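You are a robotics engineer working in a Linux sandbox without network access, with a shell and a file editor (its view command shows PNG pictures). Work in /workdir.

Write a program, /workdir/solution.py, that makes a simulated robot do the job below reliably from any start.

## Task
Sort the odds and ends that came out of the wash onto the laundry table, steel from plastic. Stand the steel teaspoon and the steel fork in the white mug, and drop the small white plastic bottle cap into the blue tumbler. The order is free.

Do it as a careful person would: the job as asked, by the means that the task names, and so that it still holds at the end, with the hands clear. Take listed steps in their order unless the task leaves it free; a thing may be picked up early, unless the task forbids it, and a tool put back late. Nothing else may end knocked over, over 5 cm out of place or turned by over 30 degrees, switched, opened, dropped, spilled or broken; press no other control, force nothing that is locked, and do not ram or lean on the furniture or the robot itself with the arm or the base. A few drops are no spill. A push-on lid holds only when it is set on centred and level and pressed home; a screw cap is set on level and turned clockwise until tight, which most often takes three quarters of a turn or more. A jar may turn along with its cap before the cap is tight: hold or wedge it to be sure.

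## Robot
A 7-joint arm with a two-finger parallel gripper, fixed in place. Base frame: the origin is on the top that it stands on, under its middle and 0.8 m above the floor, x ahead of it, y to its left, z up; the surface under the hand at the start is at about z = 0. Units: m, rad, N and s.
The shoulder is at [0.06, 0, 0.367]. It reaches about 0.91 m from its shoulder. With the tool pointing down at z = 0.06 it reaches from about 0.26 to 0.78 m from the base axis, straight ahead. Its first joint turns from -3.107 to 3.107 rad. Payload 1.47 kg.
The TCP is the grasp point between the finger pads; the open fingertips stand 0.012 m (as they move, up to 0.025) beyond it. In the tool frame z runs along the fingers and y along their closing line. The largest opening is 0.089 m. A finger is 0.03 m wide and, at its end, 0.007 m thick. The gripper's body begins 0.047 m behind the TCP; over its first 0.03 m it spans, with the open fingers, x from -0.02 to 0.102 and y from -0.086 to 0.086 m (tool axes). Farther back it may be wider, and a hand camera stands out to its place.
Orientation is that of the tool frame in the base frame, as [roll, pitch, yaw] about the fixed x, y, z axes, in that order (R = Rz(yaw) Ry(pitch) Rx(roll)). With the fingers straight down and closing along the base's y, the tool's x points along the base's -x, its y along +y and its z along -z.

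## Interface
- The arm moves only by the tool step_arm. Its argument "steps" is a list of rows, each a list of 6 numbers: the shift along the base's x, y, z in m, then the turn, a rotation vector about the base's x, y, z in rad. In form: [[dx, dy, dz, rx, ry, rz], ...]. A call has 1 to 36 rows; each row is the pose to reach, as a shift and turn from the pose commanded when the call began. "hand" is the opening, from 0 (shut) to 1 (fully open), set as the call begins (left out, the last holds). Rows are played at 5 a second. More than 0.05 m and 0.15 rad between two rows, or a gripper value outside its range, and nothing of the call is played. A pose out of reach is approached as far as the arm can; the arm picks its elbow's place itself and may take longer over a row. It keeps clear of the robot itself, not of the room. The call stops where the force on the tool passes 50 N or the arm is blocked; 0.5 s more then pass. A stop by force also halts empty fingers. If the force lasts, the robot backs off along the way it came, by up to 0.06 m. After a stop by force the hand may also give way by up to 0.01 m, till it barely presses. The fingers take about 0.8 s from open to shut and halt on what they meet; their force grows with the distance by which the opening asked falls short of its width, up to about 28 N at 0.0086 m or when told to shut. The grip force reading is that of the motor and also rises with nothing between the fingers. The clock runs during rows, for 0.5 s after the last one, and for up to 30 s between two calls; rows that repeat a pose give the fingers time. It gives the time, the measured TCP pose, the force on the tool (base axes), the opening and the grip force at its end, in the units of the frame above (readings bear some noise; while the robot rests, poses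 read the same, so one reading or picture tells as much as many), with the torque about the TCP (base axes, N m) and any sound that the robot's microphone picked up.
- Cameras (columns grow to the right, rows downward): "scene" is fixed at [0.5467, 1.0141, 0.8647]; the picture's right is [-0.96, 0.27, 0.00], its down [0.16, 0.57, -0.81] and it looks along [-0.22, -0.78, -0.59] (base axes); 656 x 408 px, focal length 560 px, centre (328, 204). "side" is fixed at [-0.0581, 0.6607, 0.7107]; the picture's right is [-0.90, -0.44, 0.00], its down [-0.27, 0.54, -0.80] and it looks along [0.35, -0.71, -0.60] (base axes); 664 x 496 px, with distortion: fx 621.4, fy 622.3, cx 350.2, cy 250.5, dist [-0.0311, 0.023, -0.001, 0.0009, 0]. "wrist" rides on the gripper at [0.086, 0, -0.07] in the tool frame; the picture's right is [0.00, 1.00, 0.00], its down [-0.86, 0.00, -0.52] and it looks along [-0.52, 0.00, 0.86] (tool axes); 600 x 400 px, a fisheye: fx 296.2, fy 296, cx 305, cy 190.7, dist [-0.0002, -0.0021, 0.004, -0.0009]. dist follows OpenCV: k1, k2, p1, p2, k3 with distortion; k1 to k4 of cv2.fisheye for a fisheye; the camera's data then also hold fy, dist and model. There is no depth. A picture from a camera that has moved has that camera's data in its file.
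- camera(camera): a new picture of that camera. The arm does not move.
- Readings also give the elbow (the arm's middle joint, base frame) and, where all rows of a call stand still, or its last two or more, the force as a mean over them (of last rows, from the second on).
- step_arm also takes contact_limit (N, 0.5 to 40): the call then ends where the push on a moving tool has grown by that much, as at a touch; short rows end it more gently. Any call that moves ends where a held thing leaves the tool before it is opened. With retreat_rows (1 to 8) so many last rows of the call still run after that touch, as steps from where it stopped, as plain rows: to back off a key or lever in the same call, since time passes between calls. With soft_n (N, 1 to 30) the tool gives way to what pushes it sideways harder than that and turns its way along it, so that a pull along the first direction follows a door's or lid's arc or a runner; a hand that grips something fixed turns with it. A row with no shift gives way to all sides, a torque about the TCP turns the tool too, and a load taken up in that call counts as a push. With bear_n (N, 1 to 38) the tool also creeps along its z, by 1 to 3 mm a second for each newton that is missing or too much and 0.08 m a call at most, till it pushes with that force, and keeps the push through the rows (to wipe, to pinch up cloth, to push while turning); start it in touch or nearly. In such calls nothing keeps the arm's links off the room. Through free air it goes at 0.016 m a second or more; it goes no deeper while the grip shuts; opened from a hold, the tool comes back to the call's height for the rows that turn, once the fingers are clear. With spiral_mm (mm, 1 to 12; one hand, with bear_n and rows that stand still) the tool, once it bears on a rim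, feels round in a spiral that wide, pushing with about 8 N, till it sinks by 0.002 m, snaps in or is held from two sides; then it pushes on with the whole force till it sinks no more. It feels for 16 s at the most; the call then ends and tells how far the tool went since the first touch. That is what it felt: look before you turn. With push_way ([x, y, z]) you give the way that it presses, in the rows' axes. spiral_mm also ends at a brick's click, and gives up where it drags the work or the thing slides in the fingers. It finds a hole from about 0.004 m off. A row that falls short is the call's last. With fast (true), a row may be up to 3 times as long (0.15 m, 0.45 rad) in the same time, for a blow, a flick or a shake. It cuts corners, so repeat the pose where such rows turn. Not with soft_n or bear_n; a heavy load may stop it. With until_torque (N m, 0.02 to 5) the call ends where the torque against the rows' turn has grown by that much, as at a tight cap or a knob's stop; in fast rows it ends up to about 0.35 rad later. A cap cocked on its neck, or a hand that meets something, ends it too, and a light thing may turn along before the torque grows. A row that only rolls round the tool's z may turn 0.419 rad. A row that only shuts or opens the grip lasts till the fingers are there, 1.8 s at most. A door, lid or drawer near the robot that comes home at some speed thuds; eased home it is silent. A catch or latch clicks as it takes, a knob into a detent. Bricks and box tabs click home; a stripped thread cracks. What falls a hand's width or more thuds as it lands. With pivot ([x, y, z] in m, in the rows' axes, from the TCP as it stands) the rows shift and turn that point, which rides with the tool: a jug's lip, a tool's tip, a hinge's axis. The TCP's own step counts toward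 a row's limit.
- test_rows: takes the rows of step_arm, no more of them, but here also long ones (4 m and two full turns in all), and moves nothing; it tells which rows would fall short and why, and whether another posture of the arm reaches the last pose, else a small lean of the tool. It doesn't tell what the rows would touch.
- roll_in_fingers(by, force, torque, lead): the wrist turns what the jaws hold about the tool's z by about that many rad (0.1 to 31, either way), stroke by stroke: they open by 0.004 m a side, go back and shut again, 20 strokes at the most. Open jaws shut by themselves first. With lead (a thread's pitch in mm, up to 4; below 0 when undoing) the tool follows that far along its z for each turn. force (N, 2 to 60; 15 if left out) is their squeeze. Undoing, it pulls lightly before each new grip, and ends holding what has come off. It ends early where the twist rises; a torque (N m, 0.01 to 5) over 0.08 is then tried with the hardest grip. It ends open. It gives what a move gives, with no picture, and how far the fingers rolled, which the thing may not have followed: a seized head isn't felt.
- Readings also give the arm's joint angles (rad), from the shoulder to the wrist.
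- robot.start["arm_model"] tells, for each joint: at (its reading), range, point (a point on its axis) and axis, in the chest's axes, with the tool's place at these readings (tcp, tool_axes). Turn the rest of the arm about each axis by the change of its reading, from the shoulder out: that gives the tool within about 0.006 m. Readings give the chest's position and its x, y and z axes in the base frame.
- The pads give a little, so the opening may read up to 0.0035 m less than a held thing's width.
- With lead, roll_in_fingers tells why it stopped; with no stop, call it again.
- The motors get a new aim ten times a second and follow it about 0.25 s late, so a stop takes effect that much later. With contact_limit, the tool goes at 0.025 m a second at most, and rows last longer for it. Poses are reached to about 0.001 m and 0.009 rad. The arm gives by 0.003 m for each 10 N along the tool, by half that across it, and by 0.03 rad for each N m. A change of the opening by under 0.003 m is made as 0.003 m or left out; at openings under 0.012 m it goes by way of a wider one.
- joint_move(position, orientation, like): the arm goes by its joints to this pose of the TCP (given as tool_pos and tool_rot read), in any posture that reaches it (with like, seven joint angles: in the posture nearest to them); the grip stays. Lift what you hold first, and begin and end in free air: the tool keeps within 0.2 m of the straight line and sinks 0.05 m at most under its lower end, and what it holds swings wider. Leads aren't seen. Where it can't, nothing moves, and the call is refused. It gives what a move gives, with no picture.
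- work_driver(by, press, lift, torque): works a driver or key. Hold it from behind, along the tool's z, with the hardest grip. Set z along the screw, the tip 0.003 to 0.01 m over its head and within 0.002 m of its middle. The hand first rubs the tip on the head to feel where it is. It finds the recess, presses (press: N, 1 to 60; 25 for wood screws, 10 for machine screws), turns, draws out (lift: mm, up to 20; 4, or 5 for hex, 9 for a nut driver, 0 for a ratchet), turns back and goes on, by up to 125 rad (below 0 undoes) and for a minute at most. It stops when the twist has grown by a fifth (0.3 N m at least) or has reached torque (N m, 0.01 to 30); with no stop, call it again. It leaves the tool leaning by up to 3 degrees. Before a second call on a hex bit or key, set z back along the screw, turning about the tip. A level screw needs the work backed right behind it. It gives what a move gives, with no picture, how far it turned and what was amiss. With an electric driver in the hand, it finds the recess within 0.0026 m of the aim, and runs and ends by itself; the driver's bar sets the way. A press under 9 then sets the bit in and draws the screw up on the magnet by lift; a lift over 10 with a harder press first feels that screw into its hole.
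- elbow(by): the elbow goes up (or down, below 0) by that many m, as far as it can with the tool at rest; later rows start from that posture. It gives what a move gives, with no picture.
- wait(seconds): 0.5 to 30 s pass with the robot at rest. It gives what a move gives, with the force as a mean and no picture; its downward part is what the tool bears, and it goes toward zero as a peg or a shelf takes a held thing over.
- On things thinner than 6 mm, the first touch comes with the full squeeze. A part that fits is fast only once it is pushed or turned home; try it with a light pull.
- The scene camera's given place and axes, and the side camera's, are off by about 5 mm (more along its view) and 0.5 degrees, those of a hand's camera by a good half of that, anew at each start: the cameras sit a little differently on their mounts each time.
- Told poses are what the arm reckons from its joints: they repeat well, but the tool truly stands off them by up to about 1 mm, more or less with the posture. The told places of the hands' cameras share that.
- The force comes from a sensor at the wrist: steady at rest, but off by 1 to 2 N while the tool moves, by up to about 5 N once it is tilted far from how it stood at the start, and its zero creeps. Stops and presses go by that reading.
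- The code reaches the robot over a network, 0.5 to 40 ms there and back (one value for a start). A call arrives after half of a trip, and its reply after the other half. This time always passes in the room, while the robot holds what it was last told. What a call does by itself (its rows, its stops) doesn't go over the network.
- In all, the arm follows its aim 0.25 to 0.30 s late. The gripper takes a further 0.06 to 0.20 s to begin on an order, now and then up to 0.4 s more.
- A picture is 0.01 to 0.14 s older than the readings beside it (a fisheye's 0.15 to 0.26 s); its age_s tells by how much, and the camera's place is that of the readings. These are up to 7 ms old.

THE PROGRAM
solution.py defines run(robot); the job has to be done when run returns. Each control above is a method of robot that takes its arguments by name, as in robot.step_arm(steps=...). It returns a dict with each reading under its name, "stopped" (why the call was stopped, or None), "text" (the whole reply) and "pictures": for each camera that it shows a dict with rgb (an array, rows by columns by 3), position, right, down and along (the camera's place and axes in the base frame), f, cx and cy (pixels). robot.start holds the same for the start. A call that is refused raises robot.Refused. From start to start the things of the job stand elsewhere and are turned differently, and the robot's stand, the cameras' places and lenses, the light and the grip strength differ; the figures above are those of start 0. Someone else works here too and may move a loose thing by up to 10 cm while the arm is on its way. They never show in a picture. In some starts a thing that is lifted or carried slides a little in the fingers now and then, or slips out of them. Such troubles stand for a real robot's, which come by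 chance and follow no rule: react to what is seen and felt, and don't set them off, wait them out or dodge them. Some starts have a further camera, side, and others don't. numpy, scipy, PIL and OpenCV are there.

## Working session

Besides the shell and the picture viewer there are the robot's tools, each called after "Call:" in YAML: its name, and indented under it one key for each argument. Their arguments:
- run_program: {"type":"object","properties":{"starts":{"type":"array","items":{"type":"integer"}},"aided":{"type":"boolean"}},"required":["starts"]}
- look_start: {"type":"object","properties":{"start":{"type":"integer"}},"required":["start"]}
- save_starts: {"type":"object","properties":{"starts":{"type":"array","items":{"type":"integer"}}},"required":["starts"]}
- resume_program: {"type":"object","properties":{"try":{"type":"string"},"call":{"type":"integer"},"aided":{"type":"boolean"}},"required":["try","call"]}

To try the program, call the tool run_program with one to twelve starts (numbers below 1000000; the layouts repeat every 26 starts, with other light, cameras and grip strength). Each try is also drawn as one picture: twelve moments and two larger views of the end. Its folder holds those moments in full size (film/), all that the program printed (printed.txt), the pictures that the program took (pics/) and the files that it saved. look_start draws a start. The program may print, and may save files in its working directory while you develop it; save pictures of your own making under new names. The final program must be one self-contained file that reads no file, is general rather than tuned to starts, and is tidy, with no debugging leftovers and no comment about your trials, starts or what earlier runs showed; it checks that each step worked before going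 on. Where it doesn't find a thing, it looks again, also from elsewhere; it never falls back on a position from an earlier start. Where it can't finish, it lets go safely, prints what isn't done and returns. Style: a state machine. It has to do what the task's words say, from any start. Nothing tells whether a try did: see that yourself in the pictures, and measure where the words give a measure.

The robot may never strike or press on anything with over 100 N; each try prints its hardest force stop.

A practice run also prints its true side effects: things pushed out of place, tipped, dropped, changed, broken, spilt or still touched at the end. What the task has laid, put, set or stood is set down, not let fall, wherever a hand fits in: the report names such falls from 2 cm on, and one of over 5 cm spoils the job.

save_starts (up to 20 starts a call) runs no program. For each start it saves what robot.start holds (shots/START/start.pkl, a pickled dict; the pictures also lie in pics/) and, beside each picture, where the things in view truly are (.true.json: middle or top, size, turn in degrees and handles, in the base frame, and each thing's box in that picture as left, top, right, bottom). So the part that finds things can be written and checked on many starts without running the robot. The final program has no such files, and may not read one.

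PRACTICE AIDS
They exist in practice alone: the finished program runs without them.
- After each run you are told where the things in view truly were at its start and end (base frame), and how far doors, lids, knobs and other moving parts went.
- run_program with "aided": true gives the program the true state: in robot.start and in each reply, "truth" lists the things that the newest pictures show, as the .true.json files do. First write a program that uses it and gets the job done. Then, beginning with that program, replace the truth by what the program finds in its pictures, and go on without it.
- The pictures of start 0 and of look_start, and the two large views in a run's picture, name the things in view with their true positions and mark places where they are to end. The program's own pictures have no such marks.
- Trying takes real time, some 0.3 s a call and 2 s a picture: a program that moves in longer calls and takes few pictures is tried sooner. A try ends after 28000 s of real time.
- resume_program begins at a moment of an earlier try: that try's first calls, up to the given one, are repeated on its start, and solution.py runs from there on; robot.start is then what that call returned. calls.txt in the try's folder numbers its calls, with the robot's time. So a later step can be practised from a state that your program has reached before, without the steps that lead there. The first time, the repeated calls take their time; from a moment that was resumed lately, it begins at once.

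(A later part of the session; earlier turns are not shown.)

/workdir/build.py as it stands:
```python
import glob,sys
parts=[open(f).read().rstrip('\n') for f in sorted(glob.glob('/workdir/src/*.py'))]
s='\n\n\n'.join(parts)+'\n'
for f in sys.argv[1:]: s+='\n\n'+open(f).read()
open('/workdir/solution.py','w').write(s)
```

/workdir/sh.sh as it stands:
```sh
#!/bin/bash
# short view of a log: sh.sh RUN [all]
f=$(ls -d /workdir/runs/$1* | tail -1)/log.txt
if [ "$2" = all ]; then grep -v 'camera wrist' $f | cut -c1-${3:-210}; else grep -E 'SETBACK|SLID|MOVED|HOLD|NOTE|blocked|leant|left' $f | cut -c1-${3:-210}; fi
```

```bash
cd /workdir; ./sh.sh 063 all 190 | grep -v joint_move | cut -c1-190 | head -110
```

```text
  2 camera scene cl= t=303.5 p=[0.1974 0.4102 0.1549] f=[ 0.8 -0.1  0.2] m=[0.01 0.14 0.01] w=0.0329 g=0.0   
  4 camera side cl= t=304.5 p=[0.1974 0.4102 0.155 ] f=[ 1.1 -0.1  0.1] m=[0.01 0.18 0.  ] w=0.0329 g=0.0   
STATE start None [-0s]
   OBS *teas 0.85 e=3 d=2.7 dy=0 3.0s [0. 0. 0. 0. 0. 0.] wall 0.450 0.0 tray -0.104 0.214
   OBS teas 0.85 e=3 d=2.7 dy=0 | *tumb 0.95 e=18 d=4.5 | *mug 0.91 e=25 d=4.6 ears22 1.9s [0. 0. 0. 0. 0. 0.] wall 0.450 0.0 tray -0.104 0.214
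   OBS teas 0.85 e=3 d=2.7 dy=0 | *tumb 0.95 e=18 d=4.5 | *mug 0.91 e=25 d=4.6 ears18 2.3s [0. 0. 0. 0. 0. 0.] wall 0.450 0.0 tray -0.104 0.214
   OBS *teas 0.85 e=3 d=0.5 dy=0 | tumb 0.95 e=18 d=4.5 | *mug 0.85 e=9 d=1.6 ears13 0.4s [ 2.6  0.8 -0.2 -0.5  1.9  0.5] wall 0.448 0.0 tray -0.104 0.193
   OBS *teas 0.85 e=3 d=0.6 dy=0 | *tumb 0.70 e=5 d=4.3 | *mug 0.94 e=4 d=1.3 ears9 0.5s [ 2.1  0.6  1.3 -0.3  4.3  0.3] wall 0.448 0.0 tray -0.104 0.195
STATE choose None [53s]
STATE search teaspoon [53s]
STATE aim teaspoon [53s]
   OBS teas 0.85 e=3 d=0.6 dy=0 | tumb 0.70 e=5 d=3.9 | *mug 0.93 e=3 d=0.4 ears6 0.4s [ 2.2  0.4  1.8 -0.6  4.1  0.5] wall 0.448 0.0 tray -0.104 0.194
   NOTE standing fork 0.55 lean 37 true lean 38 z 0.078 d=[-0.1567 -1.112   1.6966]
STATE inspect teaspoon [61s]
   OBS *teas 0.85 e=3 d=0.6 dy=1 | tumb 0.70 e=5 d=4.0 | mug 0.93 e=3 d=0.4 ears6 0.5s [ 2.3  0.4  1.8 -0.5  4.   0.7] wall 0.448 0.0 tray -0.104 0.194
STATE approach teaspoon [70s]
  25 step_arm 0.3707865168539326 cl= t=342.0 p=[0.1975 0.4107 0.1552] f=[0.6 0.  0. ] m=[0.  0.1 0. ] w=0.0329 g=0.0   
STATE drag teaspoon [76s]
  26 step_arm 0.0 cl= t=346.7 p=[0.1976 0.4107 0.1552] f=[0.5 0.  0.1] m=[-0.01  0.1   0.  ] w=0.0 g=22.3   
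  28 step_arm  cl=3.5 t=358.1 p=[0.2609 0.4091 0.0354] f=[ 0.5  0.3 -0.2] m=[-0.06  0.1   0.  ] w=0.0 g=22.5   
  29 step_arm  cl=2.5 t=359.6 p=[0.2603 0.4087 0.0282] f=[ 0.4  0.2 -0.3] m=[-0.03  0.08  0.  ] w=0.0 g=22.5   
  30 step_arm  cl= t=361.0 p=[0.2602 0.4086 0.0272] f=[ 0.2 -0.3  0.4] m=[-0.01  0.05  0.01] w=0.0 g=22.0   
  31 step_arm  cl= t=362.4 p=[0.2602 0.4086 0.0272] f=[ 0.2 -0.1  0.6] m=[-0.02  0.05  0.  ] w=0.0 g=21.6   
  32 step_arm  cl= t=363.7 p=[0.2602 0.4086 0.0271] f=[-0.1 -0.6  2.3] m=[-0.03  0.06  0.01] w=0.0 g=21.8   
  33 step_arm  cl= t=365.1 p=[0.2603 0.4087 0.0271] f=[-0.5 -1.6  4.8] m=[-0.05  0.08  0.01] w=0.0 g=21.9   
   MOVED teaspoon [0.252, 0.411, 0.002] -> [0.202, 0.383, 0.002] -9.0 0
  34 step_arm  cl=12 t=368.6 p=[0.209  0.3795 0.0273] f=[1.5 0.8 3.4] m=[0.   0.05 0.  ] w=0.0 g=22.5   
  35 step_arm  cl= t=371.6 p=[0.2083 0.3782 0.1403] f=[ 0.5  0.2 -0.2] m=[-0.03  0.09  0.  ] w=0.0 g=22.3   
STATE choose teaspoon [141s]
STATE search teaspoon [141s]
   OBS *teas 0.93 e=4 d=0.8 dy=-0 | *tumb 0.82 e=3 d=2.3 | mug 0.93 e=3 d=0.2 ears6 0.7s [ 2.6  0.5  2.4 -0.   3.2  0.5] wall 0.448 0.0 tray -0.104 0.194
STATE aim teaspoon [148s]
   OBS *teas 0.93 e=4 d=0.7 dy=-0 | tumb 0.82 e=3 d=2.2 | *mug 0.93 e=3 d=0.2 ears6 0.4s [ 2.7  0.7  2.6  0.2  3.3 -0.3] wall 0.448 0.0 tray -0.104 0.195
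   NOTE standing fork 0.56 lean 36 true lean 38 z 0.078 d=[-0.6451 -1.4201  2.4998]
STATE inspect teaspoon [158s]
   OBS *teas 0.93 e=3 d=0.6 dy=-0 | tumb 0.82 e=3 d=2.3 | mug 0.93 e=3 d=0.1 ears6 0.5s [ 2.7  0.7  2.6  0.3  3.1 -0.3] wall 0.448 0.0 tray -0.104 0.195
STATE approach teaspoon [168s]
  45 step_arm 0.3707865168539326 cl= t=385.5 p=[0.1548 0.3553 0.155 ] f=[1.  0.  0.2] m=[-0.01  0.17  0.03] w=0.0329 g=0.2   
   OBS *teas 0.93 e=2 d=0.8 dy=-0 | tumb 0.82 e=3 d=2.7 | mug 0.93 e=3 d=0.4 ears6 0.5s [ 1.9  0.5  1.8 -0.6  5.  -0.3] wall 0.448 0.0 tray -0.104 0.195
   HOLD pitch 0B w=0.0120 shift=False spine=[-0.028   0.      0.0152  0.1     0.      0.0379]
STATE grasp teaspoon [184s]
  49 step_arm  cl=3.5 t=396.2 p=[0.1654 0.3887 0.0322] f=[0.3 0.  0. ] m=[0.   0.06 0.  ] w=0.0329 g=0.1   
  50 step_arm  cl=2.5 t=397.8 p=[0.1656 0.3885 0.0262] f=[0.5 0.  0.1] m=[-0.01  0.1   0.  ] w=0.0329 g=0.0   
  51 step_arm  cl= t=399.2 p=[0.1656 0.3886 0.0252] f=[0.5 0.1 0.1] m=[-0.03  0.09  0.  ] w=0.0329 g=0.0   
  52 step_arm  cl= t=400.5 p=[0.1656 0.3886 0.025 ] f=[ 0.3 -0.6  2.7] m=[0.01 0.11 0.01] w=0.0329 g=0.1   
   NOTE lies True
  55 step_arm 0.0 cl= t=402.9 p=[0.1659 0.3894 0.0254] f=[0.7 0.1 3.9] m=[ 0.01  0.19 -0.01] w=0.01 g=27.9   
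STATE seat teaspoon [205s]
  56 step_arm  cl= t=409.8 p=[0.1512 0.3901 0.1492] f=[ 1.1 -0.5 -0.2] m=[0.06 0.18 0.02] w=0.01 g=28.2    off=[-0.   0.1 -2.1]
STATE carry teaspoon [222s]
   ROUTE careful None dq=3.2 0.4s
   ROUTE careful 3 dq=3.5 0.3s
  65 camera scene cl= t=421.6 p=[0.3748 0.3136 0.2255] f=[ 0.8 -0.5  0.6] m=[-0.08  0.11  0.11] w=0.01 g=27.7    off=[-0.2 -0.1 -1.6]
  67 camera side cl= t=422.6 p=[0.3748 0.3137 0.2256] f=[ 0.8 -0.5  0.8] m=[-0.09  0.11  0.11] w=0.01 g=28.4    off=[-0.  -0.2 -1.7]
STATE deliver teaspoon [260s]
  70 step_arm  cl=3.5 t=428.7 p=[0.3751 0.3132 0.1266] f=[ 0.7 -0.4  0.8] m=[-0.1   0.11  0.11] w=0.01 g=27.8    off=[ 0.1 -0.3 -2. ]
   MOVED fork [0.396, 0.339, 0.078] -> [0.396, 0.342, 0.081] -135.0 55
  71 step_arm  cl=2.5 t=432.3 p=[0.3745 0.3138 0.1075] f=[ 0.8 -0.5  1.3] m=[-0.09  0.12  0.14] w=0.01 g=28.1  TOUCH  off=[ 0.1  0.3 -2.1]
  73 camera scene cl= t=433.3 p=[0.3745 0.3138 0.1075] f=[ 0.9 -0.5  1.2] m=[-0.08  0.12  0.15] w=0.01 g=27.5    off=[ 0.1  0.3 -2.1]
  75 camera side cl= t=434.4 p=[0.3745 0.3138 0.1075] f=[ 0.8 -0.5  1. ] m=[-0.06  0.1   0.13] w=0.01 g=28.1    off=[ 0.1  0.3 -2.1]
  78 step_arm 0.3707865168539326 cl= t=436.8 p=[0.3745 0.3138 0.1074] f=[ 1.  -0.5  0.9] m=[-0.07  0.12  0.15] w=0.0329 g=0.0    off=[ 3.1 -7.9  4.5] SLID
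  80 step_arm  cl= t=440.5 p=[0.374  0.3136 0.2253] f=[ 1.2 -0.5  0.8] m=[-0.08  0.13  0.16] w=0.0329 g=0.0   
STATE verify teaspoon [297s]
   OBS *tumb 0.82 e=3 d=2.8 | *mug 0.93 e=3 d=0.6 ears6 1.3s [ 2.6  0.5  2.4 -0.1  3.4 -1.8] wall 0.448 0.0 tray -0.104 0.196
   OBS tumb 0.82 e=3 d=2.8 | *mug 0.93 e=3 d=0.6 ears6 1.2s [ 2.6  0.5  2.4 -0.1  3.3 -1.8] wall 0.448 0.0 tray -0.104 0.196
   NOTE standing fork 0.39 lean 36 true lean 37 z 0.079 d=[-0.0314  0.0582  2.1671]
   NOTE standing spoon 0.29 lean 34 true lean 35 z 0.058 d=[-0.1551  0.2908  2.0822]
STATE choose teaspoon [323s]
STATE review teaspoon [323s]
   OBS *tumb 0.80 e=4 d=2.6 | *mug 0.93 e=3 d=0.6 ears6 0.3s [ 2.6  0.6  2.5 -0.   3.2 -1.9] wall 0.448 0.0 tray -0.104 0.196
   OBS *tumb 0.82 e=4 d=2.6 | *mug 0.93 e=3 d=0.6 ears6 2.7s [ 2.5  0.6  2.5  0.   3.1 -2. ] wall 0.448 0.2 tray -0.081 0.195
```

```bash
cd /workdir && OMP_NUM_THREADS=1 python t16.py f
```

```text
 0 f: skim(0B 16cm -60) | f 0As  way   45 lean 28 c=0.7 dq=1.8 skim(-30B 14cm 30) | t 0As  way   45 lean 20 c=2.3 dq=2.2 [16s]
 1 f: skim(30A 10cm 30) | f 0As  way  -44 lean 10 c=1.2 dq=2.7 skim(0A 9cm -0) | t 0As  way  -14 lean 10 c=2.4 dq=2.6 [13s]
 2 f: | f 0Bs  way  -45 lean 28 c=1.1 dq=2.5 skim(0B 2cm 90) | t 0Bs  way  -75 lean 10 c=2.4 dq=3.8 [8s]
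 3 f: | f 0A   way  -30 lean 20 c=1.1 dq=2.6 skim(0B 2cm -120) | t 0As  way  -60 lean 10 c=2.3 dq=3.0 [14s]
 4 f: skim(-45A 13cm -0) | f 0As  way   45 lean 10 c=1.1 dq=2.2 skim(-30B 12cm 0) | t 0As  way   45 lean 20 c=2.3 dq=2.3 [15s]
 5 f: | f 0As  way   45 lean 20 c=1.2 dq=2.2 skim(15B 18cm 0) | t 0As  way   60 lean 20 c=2.5 dq=2.5 [11s]
 6 f: | f 0As  way    0 lean 20 c=1.1 dq=2.7 skim(0A 22cm 60) | t 0As  way  -60 lean 10 c=2.2 dq=2.6 [12s]
 7 f: skim(-15B 15cm -90) | f 0Bs  way   15 lean 28 c=0.9 dq=2.2 skim(-30B 23cm -90) | t 0As  way  -15 lean 10 c=2.3 dq=2.6 [14s]
 8 f: skim(0B 7cm -30) | f 0Bs  way  -15 lean 28 c=1.0 dq=2.4 skim(0A 3cm -30) | t 0As  way  -46 lean 10 c=2.3 dq=2.7 [17s]
 9 f: | f 0Bs  way   60 lean 20 c=0.9 dq=1.8 skim(30A 8cm -30) | t 0As  way   60 lean 20 c=2.4 dq=2.3 [11s]
10 f: | f 0Bs  way    0 lean 20 c=0.9 dq=2.0 skim(-15B 12cm -30) | t 0As  way  -30 lean 10 c=2.4 dq=3.1 [10s]
11 f: skim(30A 9cm -30) | f 0As  way  -45 lean 28 c=0.9 dq=2.7 skim(-15B 6cm -60) skim(0A 16cm 30) | t 0As  way  -75 lean 10 c=2.4 dq=3.3 [18s]
12 f: | f 0Bs  way  -61 lean 28 c=1.0 dq=2.7 shift | t 0As  way  -31 lean 10 c=2.5 dq=3.1 [11s]
13 f: | f 0As  way   45 lean 28 c=0.8 dq=2.0 skim(0A 4cm -90) | t 0Bs  way   15 lean 10 c=2.3 dq=2.2 [12s]
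14 f: skim(15A 8cm -60) | f 0As  way   60 lean 28 c=0.8 dq=2.0 | t 0As  way   90 lean 10 c=2.4 dq=2.9 [11s]
15 f: | f 0As  way   45 lean 28 c=0.8 dq=2.2 skim(-45A 15cm 0) | t 0As  way   45 lean 20 c=2.3 dq=2.2 [11s]
16 f: skim(0B 10cm 0) | f 0Bs  way  -30 lean 28 c=1.0 dq=2.8 skim(30A 8cm 30) | t 0As  way  -60 lean 10 c=2.3 dq=2.9 [17s]
17 f: | f 0As  way   45 lean 10 c=1.1 dq=2.1 skim(0B 10cm -30) | t 0As  way   45 lean 20 c=2.2 dq=2.1 [13s]
18 f: skim(-30B 13cm 60) | f 0Bs  way   15 lean 10 c=1.2 dq=1.8 | t 0As  way  -15 lean 10 c=2.2 dq=2.4 [12s]
19 f: | f 0As  way   46 lean 20 c=0.8 dq=2.2 skim(0A 11cm 30) | t 0As  way   46 lean 20 c=2.2 dq=2.1 [13s]
20 f: | f 0As  way  -60 lean 20 c=0.9 dq=2.5 skim(-15B 8cm -120) | t 0As  way  -30 lean 10 c=2.3 dq=3.1 [12s]
21 f: skim(0B 14cm -90) | f 0As  way   60 lean 20 c=0.8 dq=2.1 skim(0B 19cm 60) | t 0As  way   60 lean 20 c=2.4 dq=2.9 [16s]
22 f: skim(0A 2cm -30) | f 0As  way   45 lean 28 c=0.7 dq=1.7 skim(0A 3cm 90) | t 0Bs  way   75 lean 10 c=2.5 dq=2.2 [17s]
23 f: skim(0A 13cm 30) | f 0As  way   29 lean 10 c=1.1 dq=2.1 skim(-15B 17cm -30) | t 0As  way   59 lean 10 c=2.2 dq=2.3 [17s]
24 f: skim(30A 11cm 30) | f 0As  way  -45 lean 28 c=0.9 dq=2.3 skim(-15B 26cm 90) | t 0As  way  -75 lean 10 c=2.3 dq=2.8 [14s]
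25 f: skim(-30B 5cm -30) | f 0Bs  way   74 lean 28 c=1.0 dq=1.9 skim(30A 18cm 0) | t 0As  way  104 lean 10 c=2.8 dq=3.1 [17s]
```

```bash
cd /workdir && python build.py && awk 'length>120{print FILENAME": "FNR}' solution.py; python -m pyflakes solution.py 2>&1 | head; python -c "import solution" && cp solution.py old/solution_064.py && rm -rf old/src_064 && cp -r src old/src_064; diff old/solution_062.py solution.py
```

```text
python3.13: No module named pyflakes
30c30,31
< GRID_CELL, GRID_REACH = 0.01, 90                        # the map of the table: cell size, cells to each side
---
> GRID_CELL, GRID_REACH = 0.005, 180                      # the map of the table: cell size, cells to each side
> GRID = np.stack(np.mgrid[-GRID_REACH:GRID_REACH, -GRID_REACH:GRID_REACH, :1], -1)[:, :, 0] * GRID_CELL
34a36
> MAT_HEIGHT = 0.008
206a209,227
> def map_value(values, P):
>     """What a map over GRID holds under these points."""
>     cells = (P[..., :2] / GRID_CELL + GRID_REACH).round().astype(int).clip(0, 2 * GRID_REACH - 1)
>     return values[cells[..., 0], cells[..., 1]]
> 
> 
> def reshaped(mask, operation, size):
>     """A mask over GRID, opened, closed or widened with a disc this wide."""
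>     disc = cv2.getStructuringElement(cv2.MORPH_ELLIPSE, (round(size / GRID_CELL) | 1,) * 2)
>     return cv2.morphologyEx(mask.astype(np.uint8), operation, disc) > 0
> 
> 
> def depth_in(mask):
>     """For each cell of GRID, how far it lies inside the mask."""
>     if not mask.any():
>         return np.full(mask.shape, -1.0)
>     return np.where(mask, distance_transform_edt(mask) - 0.5, 0.5 - distance_transform_edt(~mask)) * GRID_CELL
> 
> 
215c236,237
<         self.wood = np.zeros((2 * GRID_REACH,) * 2, bool)     # where bare table has been seen, over the base's x and y
---
>         self.votes = np.zeros(GRID.shape[:2])
>         self.wood_depth = self.cloth_depth = depth_in(self.votes > 0)
241,242c263
<         cells = (P[..., :2] / GRID_CELL + GRID_REACH).round().astype(int).clip(0, 2 * GRID_REACH - 1)
<         return self.wood_depth[cells[..., 0], cells[..., 1]]
---
>         return map_value(self.wood_depth, P)
244,247c265,273
<     def add_wood(self, shows_wood):
<         """Widens the known wooden part by the table points for which shows_wood holds."""
<         P = np.stack(np.mgrid[-GRID_REACH:GRID_REACH, -GRID_REACH:GRID_REACH, :1], -1)[:, :, 0] * GRID_CELL
<         self.wood |= shows_wood(P)
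---
>     def cloth_gap(self, P):
>         """How far points lie, seen from above, from the mat; its edge is a step higher than a utensil."""
>         return -map_value(self.cloth_depth, P)
> 
>     def add_votes(self, votes):
>         """Brings the maps up to date with a view's votes on each cell: above 0 for bare wood, below 0 against it."""
>         self.votes += votes
>         table = self.on_table(GRID) & (box_gap(GRID + PLATE[0][2] * UP, *PLATE) > 0)
>         wood = self.votes > 0
249,252c275,280
<             self.wood |= thing.gap(P) < 0.01
<         wood = cv2.morphologyEx(self.wood.astype(np.uint8), cv2.MORPH_CLOSE, np.ones((5, 5))) > 0
<         wood &= self.on_table(P) & (box_gap(P + PLATE[0][2] * UP, *PLATE) > 0)
<         self.wood_depth = (distance_transform_edt(wood) - distance_transform_edt(~wood)) * GRID_CELL
---
>             if thing.is_vessel:
>                 wood |= thing.gap(GRID) < 0.01
>         covered = reshaped(table & ~wood & (self.votes < 0), cv2.MORPH_OPEN, 0.025)
>         cloth = covered & reshaped(reshaped(covered, cv2.MORPH_OPEN, 0.1), cv2.MORPH_DILATE, 0.05)
>         self.wood_depth = depth_in(reshaped(wood, cv2.MORPH_CLOSE, 0.06) & table & ~cloth)
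>         self.cloth_depth = depth_in(cloth)
735c763
<         return 0.011 * np.sum((point - self.position) ** 2) / self.position[2]
---
>         return 0.011 * np.sum((point - self.position) ** 2, -1) / self.position[2]
887c915,919
<     cloth *= cv2.dilate(cv2.morphologyEx(cloth, cv2.MORPH_OPEN, block(0.04, 0.04)), block(0.3, 0))
---
>     # Cloth is wide, and longer than a utensil that lies along its edge; it may go on where the map ends.
>     margin = int(0.1 / cell)
>     unbounded = np.pad(cloth + 1 - valid, ((margin, margin), (0, 0)), "edge")
>     cloth *= (cv2.dilate(cv2.morphologyEx(cloth, cv2.MORPH_OPEN, block(0.04, 0.04)), block(0.3, 0))
>               * cv2.morphologyEx(unbounded, cv2.MORPH_OPEN, block(0.2, 0.01))[margin:-margin])
1187c1219,1220
<         self.room.add_wood(lambda P: sample(view.maps["wood"] * view.open, view.project(P)) > 0.9)
---
>         votes = (2 * view.maps["wood"] - 1) * view.without(others)
>         self.room.add_votes(sample(votes, view.project(GRID)) / view.error_at(GRID) ** 2)
1364a1398,1405
> def lands_on_mat(room, T, opening, spot):
>     """Whether a finger would stand on the mat at the pose T, and so not get down to a spot that lies beside it."""
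>     tips = apply(T, np.array(list(product((-FINGER_HALF_WIDTH, 0, FINGER_HALF_WIDTH),
>                                           np.outer((-1, 1), (opening / 2, opening / 2 + 0.007)).ravel(),
>                                           finger_reach(opening) - np.array([0, 0.008])))))
>     return room.cloth_gap(spot) > -0.004 and (room.cloth_gap(tips[tips[:, 2] < MAT_HEIGHT]) < 0.002).any()
> 
> 
1380c1421
<     before = room.gap(utensil.points(), (name,)).min()
---
>     before, mat_before = room.gap(utensil.points(), (name,)).min(), room.cloth_gap(utensil.points()).min()
1383,1384c1424,1426
<         halfway = utensil.turned(skew / 2, from_end)
<         if room.gap(np.vstack([turned.points(), halfway.points()]), (name,)).min() < min(before, 0.004):
---
>         swept = np.vstack([turned.points(), utensil.turned(skew / 2, from_end).points()])
>         if skew and (room.gap(swept, (name,)).min() < min(before, 0.004)
>                      or room.cloth_gap(swept).min() < min(mat_before, 0.004)):
1391a1434,1435
>             if lands_on_mat(room, T, PINCH_OPENING, utensil.spot(from_end)):
>                 continue
1477a1522,1524
>     def space(P):
>         return room.gap(P + 0.08 * UP, (name,)) + 3 * np.minimum(room.cloth_gap(P), 0.04)
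> 
1486,1488c1533,1535
<         gaps = room.gap(swept, (name,)).min(-1)
<         free = (gaps.min(1) > np.minimum(gaps[:, 0], 0.006) - 0.001) & room.on_table(swept[:, -1]).all(1)
<         gains = room.gap(spot + shifts + 0.08 * UP, (name,)) - room.gap(spot + 0.08 * UP, (name,))
---
>         gaps = np.array([room.gap(swept, (name,)), room.cloth_gap(swept)]).min(-1)
>         free = (gaps.min(2) > np.minimum(gaps[..., 0], 0.006) - 0.001).all(0) & room.on_table(swept[:, -1]).all(1)
>         gains = space(spot + shifts) - space(spot)
1494c1541
<             if stand_gap(apply(T, BODY_BALLS[:, :3])).min() > 0.02:
---
>             if stand_gap(apply(T, BODY_BALLS[:, :3])).min() > 0.02 and not lands_on_mat(room, T, 0.0, spot):
1498c1545
<                     yield line, 0.01 * degrees - 20 * gains[i]
---
>                     yield line, 0.01 * degrees - 20 * gains[i] + 6 * np.linalg.norm(spot - thing.middle)
2082,2083c2129,2130
<         if not self.body.slide([shifted(self.body.tool, shift)], step=0.004, bear_n=4, push_way=[0, 0, -1]):
<             self.way_out = line[middle + 2:]
---
>         self.body.slide([shifted(self.body.tool, shift)], step=0.004, bear_n=4, push_way=[0, 0, -1], contact_limit=12)
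>         self.way_out = [shifted(T, (self.body.tool - line[middle + 1])[:3, 3]) for T in line[middle + 2:]]
```

Call:
run_program:
  starts: [3023,3024,3025,3026,3027,3028]
  aided: false

```text
start 3023: the program ran to its end; ended at 489 s after 310 calls; force stops 0; side effects: none; picture: runs/064_start3023/film.png
truly, at the start (base frame, m): teaspoon middle [0.213, -0.035, 0.002], turned -24.0 degrees; mug top [0.618, 0.092, 0.004], turned 137.0 degrees; fork middle [0.192, 0.203, 0.002], turned 51.0 degrees; bottle cap middle [0.279, -0.143, 0.008], turned 113.0 degrees; plastic tumbler middle [0.346, 0.022, 0.053], turned -145.0 degrees; laundry window casement middle [0.447, -0.329, 0.692], turned to 0.0 degrees (shut 0.0, open 70.0); clothes peg middle [0.26, -0.324, 0.009], turned -132.0 degrees; peg jaw middle [0.253, -0.318, 0.009], turned to -0.0 degrees (shut 0.0, open 18.0); peg jaw middle [0.237, -0.302, 0.009], turned to -0.0 degrees (shut 0.0, open 18.0); clothes peg middle [0.231, -0.296, 0.009], turned 42.0 degrees; peg jaw middle [0.215, -0.28, 0.009], turned to -0.0 degrees (shut 0.0, open 18.0); clothes peg middle [0.208, -0.274, 0.009], turned 49.0 degrees; clothes peg middle [0.194, -0.259, 0.009], turned -131.0 degrees; peg jaw middle [0.187, -0.253, 0.009], turned to -0.0 degrees (shut 0.0, open 18.0); peg jaw middle [0.2, -0.382, 0.009], turned to -0.0 degrees (shut 0.0, open 18.0); clothes peg middle [0.194, -0.377, 0.009], turned 49.0 degrees
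truly, at the end (base frame, m): teaspoon middle [0.618, 0.095, 0.064], turned 122.0 degrees; fork middle [0.646, 0.089, 0.078], turned 179.0 degrees; bottle cap middle [0.351, 0.024, 0.012], turned 142.0 degrees; plastic tumbler middle [0.346, 0.022, 0.053], turned -145.0 degrees; enamel mug middle [0.608, 0.102, 0.043], turned 137.0 degrees; pillowcase middle [0.524, 0.399, 0.009], its own corners [[0.508, 0.184, 0.009], [0.722, 0.393, 0.015], [0.545, 0.593, 0.009], [0.331, 0.385, 0.011]], 100% lying open
truly, parts that move: laundry window casement turns from 0 (shut) to 70 (open) degrees: 0 at the start, 0 to 0 on the way, 0 at the end; peg jaw turns from 0 (shut) to 18 (open) degrees: -0 at the start, -0 to -0 on the way, -0 at the end; peg jaw turns from 0 (shut) to 18 (open) degrees: -0 at the start, -0 to -0 on the way, -0 at the end; peg jaw turns from 0 (shut) to 18 (open) degrees: -0 at the start, -0 to -0 on the way, -0 at the end; peg jaw turns from 0 (shut) to 18 (open) degrees: -0 at the start, -0 to -0 on the way, -0 at the end; peg jaw turns from 0 (shut) to 18 (open) degrees: -0 at the start, -0 to -0 on the way, -0 at the end; peg jaw turns from 0 (shut) to 18 (open) degrees: -0 at the start, -0 to -0 on the way, -0 at the end; peg jaw turns from 0 (shut) to 18 (open) degrees: -0 at the start, -0 to -0 on the way, -0 at the end
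fork, deliver: it got stuck on its way into the mug
The cap is in the tumbler.
The fork is in the mug.
The teaspoon is in the mug.

start 3024: the program ran to its end; ended at 321 s after 204 calls; force stops 0; side effects: none; picture: runs/064_start3024/film.png
truly, at the start (base frame, m): teaspoon middle [0.287, 0.093, 0.002], turned -71.0 degrees; fork middle [0.284, -0.072, 0.002], turned -64.0 degrees; bottle cap middle [0.408, -0.056, 0.008], turned 94.0 degrees; plastic tumbler middle [0.193, 0.264, 0.053], turned 8.0 degrees; laundry window casement middle [0.447, -0.329, 0.692], turned to 0.0 degrees (shut 0.0, open 70.0); clothes peg middle [0.26, -0.324, 0.009], turned -132.0 degrees; peg jaw middle [0.253, -0.318, 0.009], turned to -0.0 degrees (shut 0.0, open 18.0); enamel mug middle [0.511, 0.032, 0.043], turned -170.0 degrees; peg jaw middle [0.237, -0.302, 0.009], turned to -0.0 degrees (shut 0.0, open 18.0); clothes peg middle [0.231, -0.296, 0.009], turned 42.0 degrees; peg jaw middle [0.215, -0.28, 0.009], turned to -0.0 degrees (shut 0.0, open 18.0); clothes peg middle [0.208, -0.274, 0.009], turned 49.0 degrees; clothes peg middle [0.194, -0.259, 0.009], turned -131.0 degrees; peg jaw middle [0.187, -0.253, 0.009], turned to -0.0 degrees (shut 0.0, open 18.0)
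truly, at the end (base frame, m): teaspoon middle [0.525, 0.03, 0.06], turned 92.0 degrees; fork middle [0.538, 0.009, 0.079], turned 123.0 degrees; plastic tumbler middle [0.193, 0.264, 0.053], turned 8.0 degrees; enamel mug middle [0.511, 0.032, 0.043], turned -170.0 degrees
truly, parts that move: laundry window casement turns from 0 (shut) to 70 (open) degrees: 0 at the start, 0 to 0 on the way, 0 at the end; peg jaw turns from 0 (shut) to 18 (open) degrees: -0 at the start, -0 to -0 on the way, -0 at the end; peg jaw turns from 0 (shut) to 18 (open) degrees: -0 at the start, -0 to -0 on the way, -0 at the end; peg jaw turns from 0 (shut) to 18 (open) degrees: -0 at the start, -0 to -0 on the way, -0 at the end; peg jaw turns from 0 (shut) to 18 (open) degrees: -0 at the start, -0 to -0 on the way, -0 at the end; peg jaw turns from 0 (shut) to 18 (open) degrees: -0 at the start, -0 to -0 on the way, -0 at the end; peg jaw turns from 0 (shut) to 18 (open) degrees: -0 at the start, -0 to -0 on the way, -0 at the end; peg jaw turns from 0 (shut) to 18 (open) degrees: -0 at the start, -0 to -0 on the way, -0 at the end
The cap is in the tumbler.
The fork is in the mug.
The teaspoon is in the mug.

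start 3025: the program ran to its end; ended at 285 s after 190 calls; force stops 0; side effects: none; picture: runs/064_start3025/film.png
truly, at the start (base frame, m): teaspoon middle [0.199, -0.099, 0.002], turned 110.0 degrees; mug top [0.364, -0.366, 0.004], turned 179.0 degrees; fork middle [0.116, -0.202, 0.002], turned 180.0 degrees; bottle cap middle [0.238, -0.209, 0.008], turned 146.0 degrees; plastic tumbler middle [0.351, -0.157, 0.053], turned -53.0 degrees; enamel mug middle [0.349, -0.366, 0.043], turned 179.0 degrees; clothes peg middle [-0.046, -0.32, 0.009], turned -176.0 degrees; clothes peg middle [-0.046, -0.341, 0.009], turned 4.0 degrees; peg jaw middle [-0.046, -0.35, 0.009], turned to -0.0 degrees (shut 0.0, open 18.0); peg jaw middle [-0.046, -0.311, 0.009], turned to -0.0 degrees (shut 0.0, open 18.0); peg jaw middle [-0.046, -0.288, 0.009], turned to -0.0 degrees (shut 0.0, open 18.0); clothes peg middle [-0.046, -0.372, 0.009], turned -3.0 degrees; clothes peg middle [-0.046, -0.279, 0.009], turned 3.0 degrees; peg jaw middle [-0.046, -0.381, 0.009], turned to -0.0 degrees (shut 0.0, open 18.0); laundry window casement middle [0.083, -0.549, 0.692], turned to 0.0 degrees (shut 0.0, open 70.0); peg jaw middle [-0.046, -0.257, 0.009], turned to -0.0 degrees (shut 0.0, open 18.0)
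truly, at the end (base frame, m): teaspoon middle [0.364, -0.373, 0.059], turned 115.0 degrees; mug top [0.364, -0.366, 0.004], turned 179.0 degrees; fork middle [0.386, -0.385, 0.08], turned 148.0 degrees; bottle cap middle [0.356, -0.158, 0.012], turned 159.0 degrees; plastic tumbler middle [0.351, -0.157, 0.053], turned -53.0 degrees; enamel mug middle [0.349, -0.366, 0.043], turned 179.0 degrees
truly, parts that move: peg jaw turns from 0 (shut) to 18 (open) degrees: -0 at the start, -0 to -0 on the way, -0 at the end; peg jaw turns from 0 (shut) to 18 (open) degrees: -0 at the start, -0 to -0 on the way, -0 at the end; peg jaw turns from 0 (shut) to 18 (open) degrees: -0 at the start, -0 to -0 on the way, -0 at the end; peg jaw turns from 0 (shut) to 18 (open) degrees: -0 at the start, -0 to -0 on the way, -0 at the end; laundry window casement turns from 0 (shut) to 70 (open) degrees: 0 at the start, 0 to 0 on the way, 0 at the end; peg jaw turns from 0 (shut) to 18 (open) degrees: -0 at the start, -0 to -0 on the way, -0 at the end; peg jaw turns from 0 (shut) to 18 (open) degrees: -0 at the start, -0 to -0 on the way, -0 at the end; peg jaw turns from 0 (shut) to 18 (open) degrees: -0 at the start, -0 to -0 on the way, -0 at the end
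The cap is in the tumbler.
The fork is in the mug.
The teaspoon is in the mug.

start 3026: the program ran to its end; ended at 368 s after 254 calls; force stops 0; side effects: none; picture: runs/064_start3026/film.png
truly, at the start (base frame, m): teaspoon middle [0.199, 0.117, 0.002], turned -35.0 degrees; mug top [0.375, 0.368, 0.004], turned -178.0 degrees; fork middle [0.23, 0.32, 0.002], turned 90.0 degrees; bottle cap middle [0.333, 0.245, 0.008], turned 101.0 degrees; plastic tumbler middle [0.093, 0.324, 0.053], turned -129.0 degrees; pillowcase middle [0.088, 0.653, 0.009], its own corners [[0.229, 0.49, 0.009], [0.232, 0.788, 0.015], [-0.034, 0.805, 0.009], [-0.038, 0.506, 0.011]], 100% lying open; enamel mug middle [0.36, 0.367, 0.043], turned -178.0 degrees
truly, at the end (base frame, m): teaspoon middle [0.371, 0.374, 0.065], turned 118.0 degrees; mug top [0.375, 0.368, 0.004], turned -178.0 degrees; fork middle [0.396, 0.366, 0.082], turned 179.0 degrees; bottle cap middle [0.09, 0.331, 0.012], turned 122.0 degrees; plastic tumbler middle [0.093, 0.324, 0.053], turned -129.0 degrees; enamel mug middle [0.36, 0.367, 0.043], turned -178.0 degrees; clothes peg middle [0.227, -0.046, 0.009], turned -87.0 degrees; peg jaw middle [0.218, -0.046, 0.009], turned to -0.0 degrees (shut 0.0, open 18.0); clothes peg middle [0.248, -0.046, 0.009], turned 93.0 degrees; peg jaw middle [0.257, -0.046, 0.009], turned to -0.0 degrees (shut 0.0, open 18.0); clothes peg middle [0.279, -0.046, 0.009], turned 93.0 degrees; peg jaw middle [0.288, -0.046, 0.009], turned to -0.0 degrees (shut 0.0, open 18.0); peg jaw middle [0.311, -0.046, 0.009], turned to -0.0 degrees (shut 0.0, open 18.0); clothes peg middle [0.32, -0.046, 0.009], turned -86.0 degrees; clothes peg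 middle [0.341, -0.046, 0.009], turned 94.0 degrees; peg jaw middle [0.35, -0.046, 0.009], turned to -0.0 degrees (shut 0.0, open 18.0)
truly, parts that move: peg jaw turns from 0 (shut) to 18 (open) degrees: -0 at the start, -0 to -0 on the way, -0 at the end; peg jaw turns from 0 (shut) to 18 (open) degrees: -0 at the start, -0 to -0 on the way, -0 at the end; peg jaw turns from 0 (shut) to 18 (open) degrees: -0 at the start, -0 to -0 on the way, -0 at the end; peg jaw turns from 0 (shut) to 18 (open) degrees: -0 at the start, -0 to -0 on the way, -0 at the end; peg jaw turns from 0 (shut) to 18 (open) degrees: -0 at the start, -0 to -0 on the way, -0 at the end; peg jaw turns from 0 (shut) to 18 (open) degrees: -0 at the start, -0 to -0 on the way, -0 at the end; peg jaw turns from 0 (shut) to 18 (open) degrees: -0 at the start, -0 to -0 on the way, -0 at the end; peg jaw turns from 0 (shut) to 18 (open) degrees: -0 at the start, -0 to -0 on the way, -0 at the end
teaspoon, verify: it is not to be seen in the mug
The cap is in the tumbler.
The fork is in the mug.
The teaspoon is in the mug.

start 3027: the program ran to its end; ended at 408 s after 276 calls; force stops 0; side effects: none; picture: runs/064_start3027/film.png
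truly, at the start (base frame, m): teaspoon middle [0.387, -0.144, 0.002], turned 100.0 degrees; mug top [0.432, 0.042, 0.004], turned -35.0 degrees; fork middle [0.238, 0.029, 0.002], turned 107.0 degrees; bottle cap middle [0.3, -0.233, 0.008], turned 27.0 degrees; plastic tumbler middle [0.291, 0.238, 0.053], turned -46.0 degrees; enamel mug middle [0.444, 0.033, 0.043], turned -35.0 degrees; pillowcase middle [0.524, 0.399, 0.009], its own corners [[0.508, 0.184, 0.009], [0.722, 0.393, 0.015], [0.545, 0.593, 0.009], [0.331, 0.385, 0.011]], 100% lying open
truly, at the end (base frame, m): teaspoon middle [0.424, 0.04, 0.061], turned 49.0 degrees; mug top [0.432, 0.041, 0.004], turned -35.0 degrees; fork middle [0.427, 0.013, 0.079], turned 92.0 degrees; bottle cap middle [0.287, 0.247, 0.012], turned 97.0 degrees; plastic tumbler middle [0.29, 0.239, 0.053], turned -46.0 degrees; enamel mug middle [0.444, 0.033, 0.043], turned -35.0 degrees
truly, parts that move: peg jaw turns from 0 (shut) to 18 (open) degrees: -0 at the start, -0 to -0 on the way, -0 at the end; peg jaw turns from 0 (shut) to 18 (open) degrees: -0 at the start, -0 to -0 on the way, -0 at the end; peg jaw turns from 0 (shut) to 18 (open) degrees: -0 at the start, -0 to -0 on the way, -0 at the end; peg jaw turns from 0 (shut) to 18 (open) degrees: -0 at the start, -0 to -0 on the way, -0 at the end; peg jaw turns from 0 (shut) to 18 (open) degrees: -0 at the start, -0 to -0 on the way, -0 at the end; peg jaw turns from 0 (shut) to 18 (open) degrees: -0 at the start, -0 to -0 on the way, -0 at the end; peg jaw turns from 0 (shut) to 18 (open) degrees: -0 at the start, -0 to -0 on the way, -0 at the end; peg jaw turns from 0 (shut) to 18 (open) degrees: -0 at the start, -0 to -0 on the way, -0 at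 the end
The cap is in the tumbler.
The fork is in the mug.
The teaspoon is in the mug.

start 3028: the program ran to its end; ended at 322 s after 214 calls; force stops 0; side effects: none; picture: runs/064_start3028/film.png
truly, at the start (base frame, m): teaspoon middle [0.101, -0.179, 0.002], turned -99.0 degrees; fork middle [0.215, -0.065, 0.002], turned -160.0 degrees; bottle cap middle [0.181, -0.24, 0.008], turned 95.0 degrees; plastic tumbler middle [0.335, -0.229, 0.053], turned 128.0 degrees; enamel mug middle [0.15, -0.337, 0.043], turned 156.0 degrees; clothes peg middle [-0.046, -0.32, 0.009], turned -176.0 degrees; peg jaw middle [-0.046, -0.311, 0.009], turned to -0.0 degrees (shut 0.0, open 18.0); peg jaw middle [-0.046, -0.288, 0.009], turned to -0.0 degrees (shut 0.0, open 18.0); clothes peg middle [-0.046, -0.341, 0.009], turned 4.0 degrees; peg jaw middle [-0.046, -0.35, 0.009], turned to -0.0 degrees (shut 0.0, open 18.0); clothes peg middle [-0.046, -0.279, 0.009], turned 3.0 degrees; clothes peg middle [-0.046, -0.372, 0.009], turned -3.0 degrees; peg jaw middle [-0.046, -0.257, 0.009], turned to -0.0 degrees (shut 0.0, open 18.0); peg jaw middle [-0.046, -0.381, 0.009], turned to -0.0 degrees (shut 0.0, open 18.0); clothes peg middle [-0.046, -0.248, 0.009], turned 3.0 degrees; peg jaw middle [-0.046, -0.404, 0.009], turned to -0.0 degrees (shut 0.0, open 18.0)
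truly, at the end (base frame, m): teaspoon middle [0.171, -0.346, 0.058], turned 151.0 degrees; mug top [0.164, -0.343, 0.004], turned 156.0 degrees; fork middle [0.189, -0.358, 0.08], turned 151.0 degrees; bottle cap middle [0.342, -0.23, 0.012], turned 88.0 degrees; plastic tumbler middle [0.336, -0.229, 0.053], turned 128.0 degrees; enamel mug middle [0.15, -0.337, 0.043], turned 156.0 degrees
truly, parts that move: peg jaw turns from 0 (shut) to 18 (open) degrees: -0 at the start, -0 to -0 on the way, -0 at the end; peg jaw turns from 0 (shut) to 18 (open) degrees: -0 at the start, -0 to -0 on the way, -0 at the end; peg jaw turns from 0 (shut) to 18 (open) degrees: -0 at the start, -0 to -0 on the way, -0 at the end; peg jaw turns from 0 (shut) to 18 (open) degrees: -0 at the start, -0 to -0 on the way, -0 at the end; peg jaw turns from 0 (shut) to 18 (open) degrees: -0 at the start, -0 to -0 on the way, -0 at the end; peg jaw turns from 0 (shut) to 18 (open) degrees: -0 at the start, -0 to -0 on the way, -0 at the end; peg jaw turns from 0 (shut) to 18 (open) degrees: -0 at the start, -0 to -0 on the way, -0 at the end; peg jaw turns from 0 (shut) to 18 (open) degrees: -0 at the start, -0 to -0 on the way, -0 at the end
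fork, grasp: it has been moved
The cap is in the tumbler.
The fork is in the mug.
The teaspoon is in the mug.
```

```bash
cd /workdir; cat chk.py; python chk.py 3021:0.244,-0.003,0.281,-0.376 3024:0.193,0.264,0.525,0.034 3026:0.093,0.324,0.375,0.368
```

```text
# chk.py RUN:tx,ty,mx,my ... -> pics/chk.png : last view into the tumbler, last view into the mug, last film frame
from lib import *
import sys,glob,json
rows=[]
for a in sys.argv[1:]:
    run,xy=a.split(':'); tx,ty,mx,my=map(float,xy.split(','))
    d=sorted(glob.glob(f'runs/*{run}'))[-1]; tiles=[]
    for (x,y,z,r) in ((tx,ty,0.105,0.06),(mx,my,0.085,0.09)):
        best=None
        for fn in sorted(glob.glob(d+'/pics/*_wrist.png')):
            j=json.load(open(fn[:-3]+'json')); j['rgb']=cv2.imread(fn); p=np.array(j['position']); w=p-(x,y,z)
            if w[2]/np.linalg.norm(w)<0.95: continue
            v=View(j,np.array([[0,0,5,0.01]])); c=v.project(np.array([x,y,z*0.7]))
            if 30<c[0]<570 and 30<c[1]<300: best=(fn,j['rgb'],c,r*j['f']/np.linalg.norm(w))
        if best is None: tiles.append(np.zeros((220,220,3),np.uint8)); continue
        fn,im,c,h=best; t=cv2.resize(cv2.getRectSubPix(im,(int(2*h),int(2*h)),tuple(map(float,c))),(220,220),interpolation=cv2.INTER_CUBIC)
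        cv2.putText(t,run[-4:]+' '+fn[-13:-10],(3,14),0,0.5,(0,255,255),1); tiles.append(t)
    f=cv2.imread(d+'/film.png'); tiles.append(cv2.resize(f[600:,:640],(352,220),interpolation=cv2.INTER_AREA))
    rows.append(np.hstack(tiles))
if len(rows)%2: rows.append(rows[0]*0)
n=len(rows)//2
cv2.imwrite('pics/chk.png',np.hstack([np.vstack(rows[:n]),np.vstack(rows[n:])]))
```

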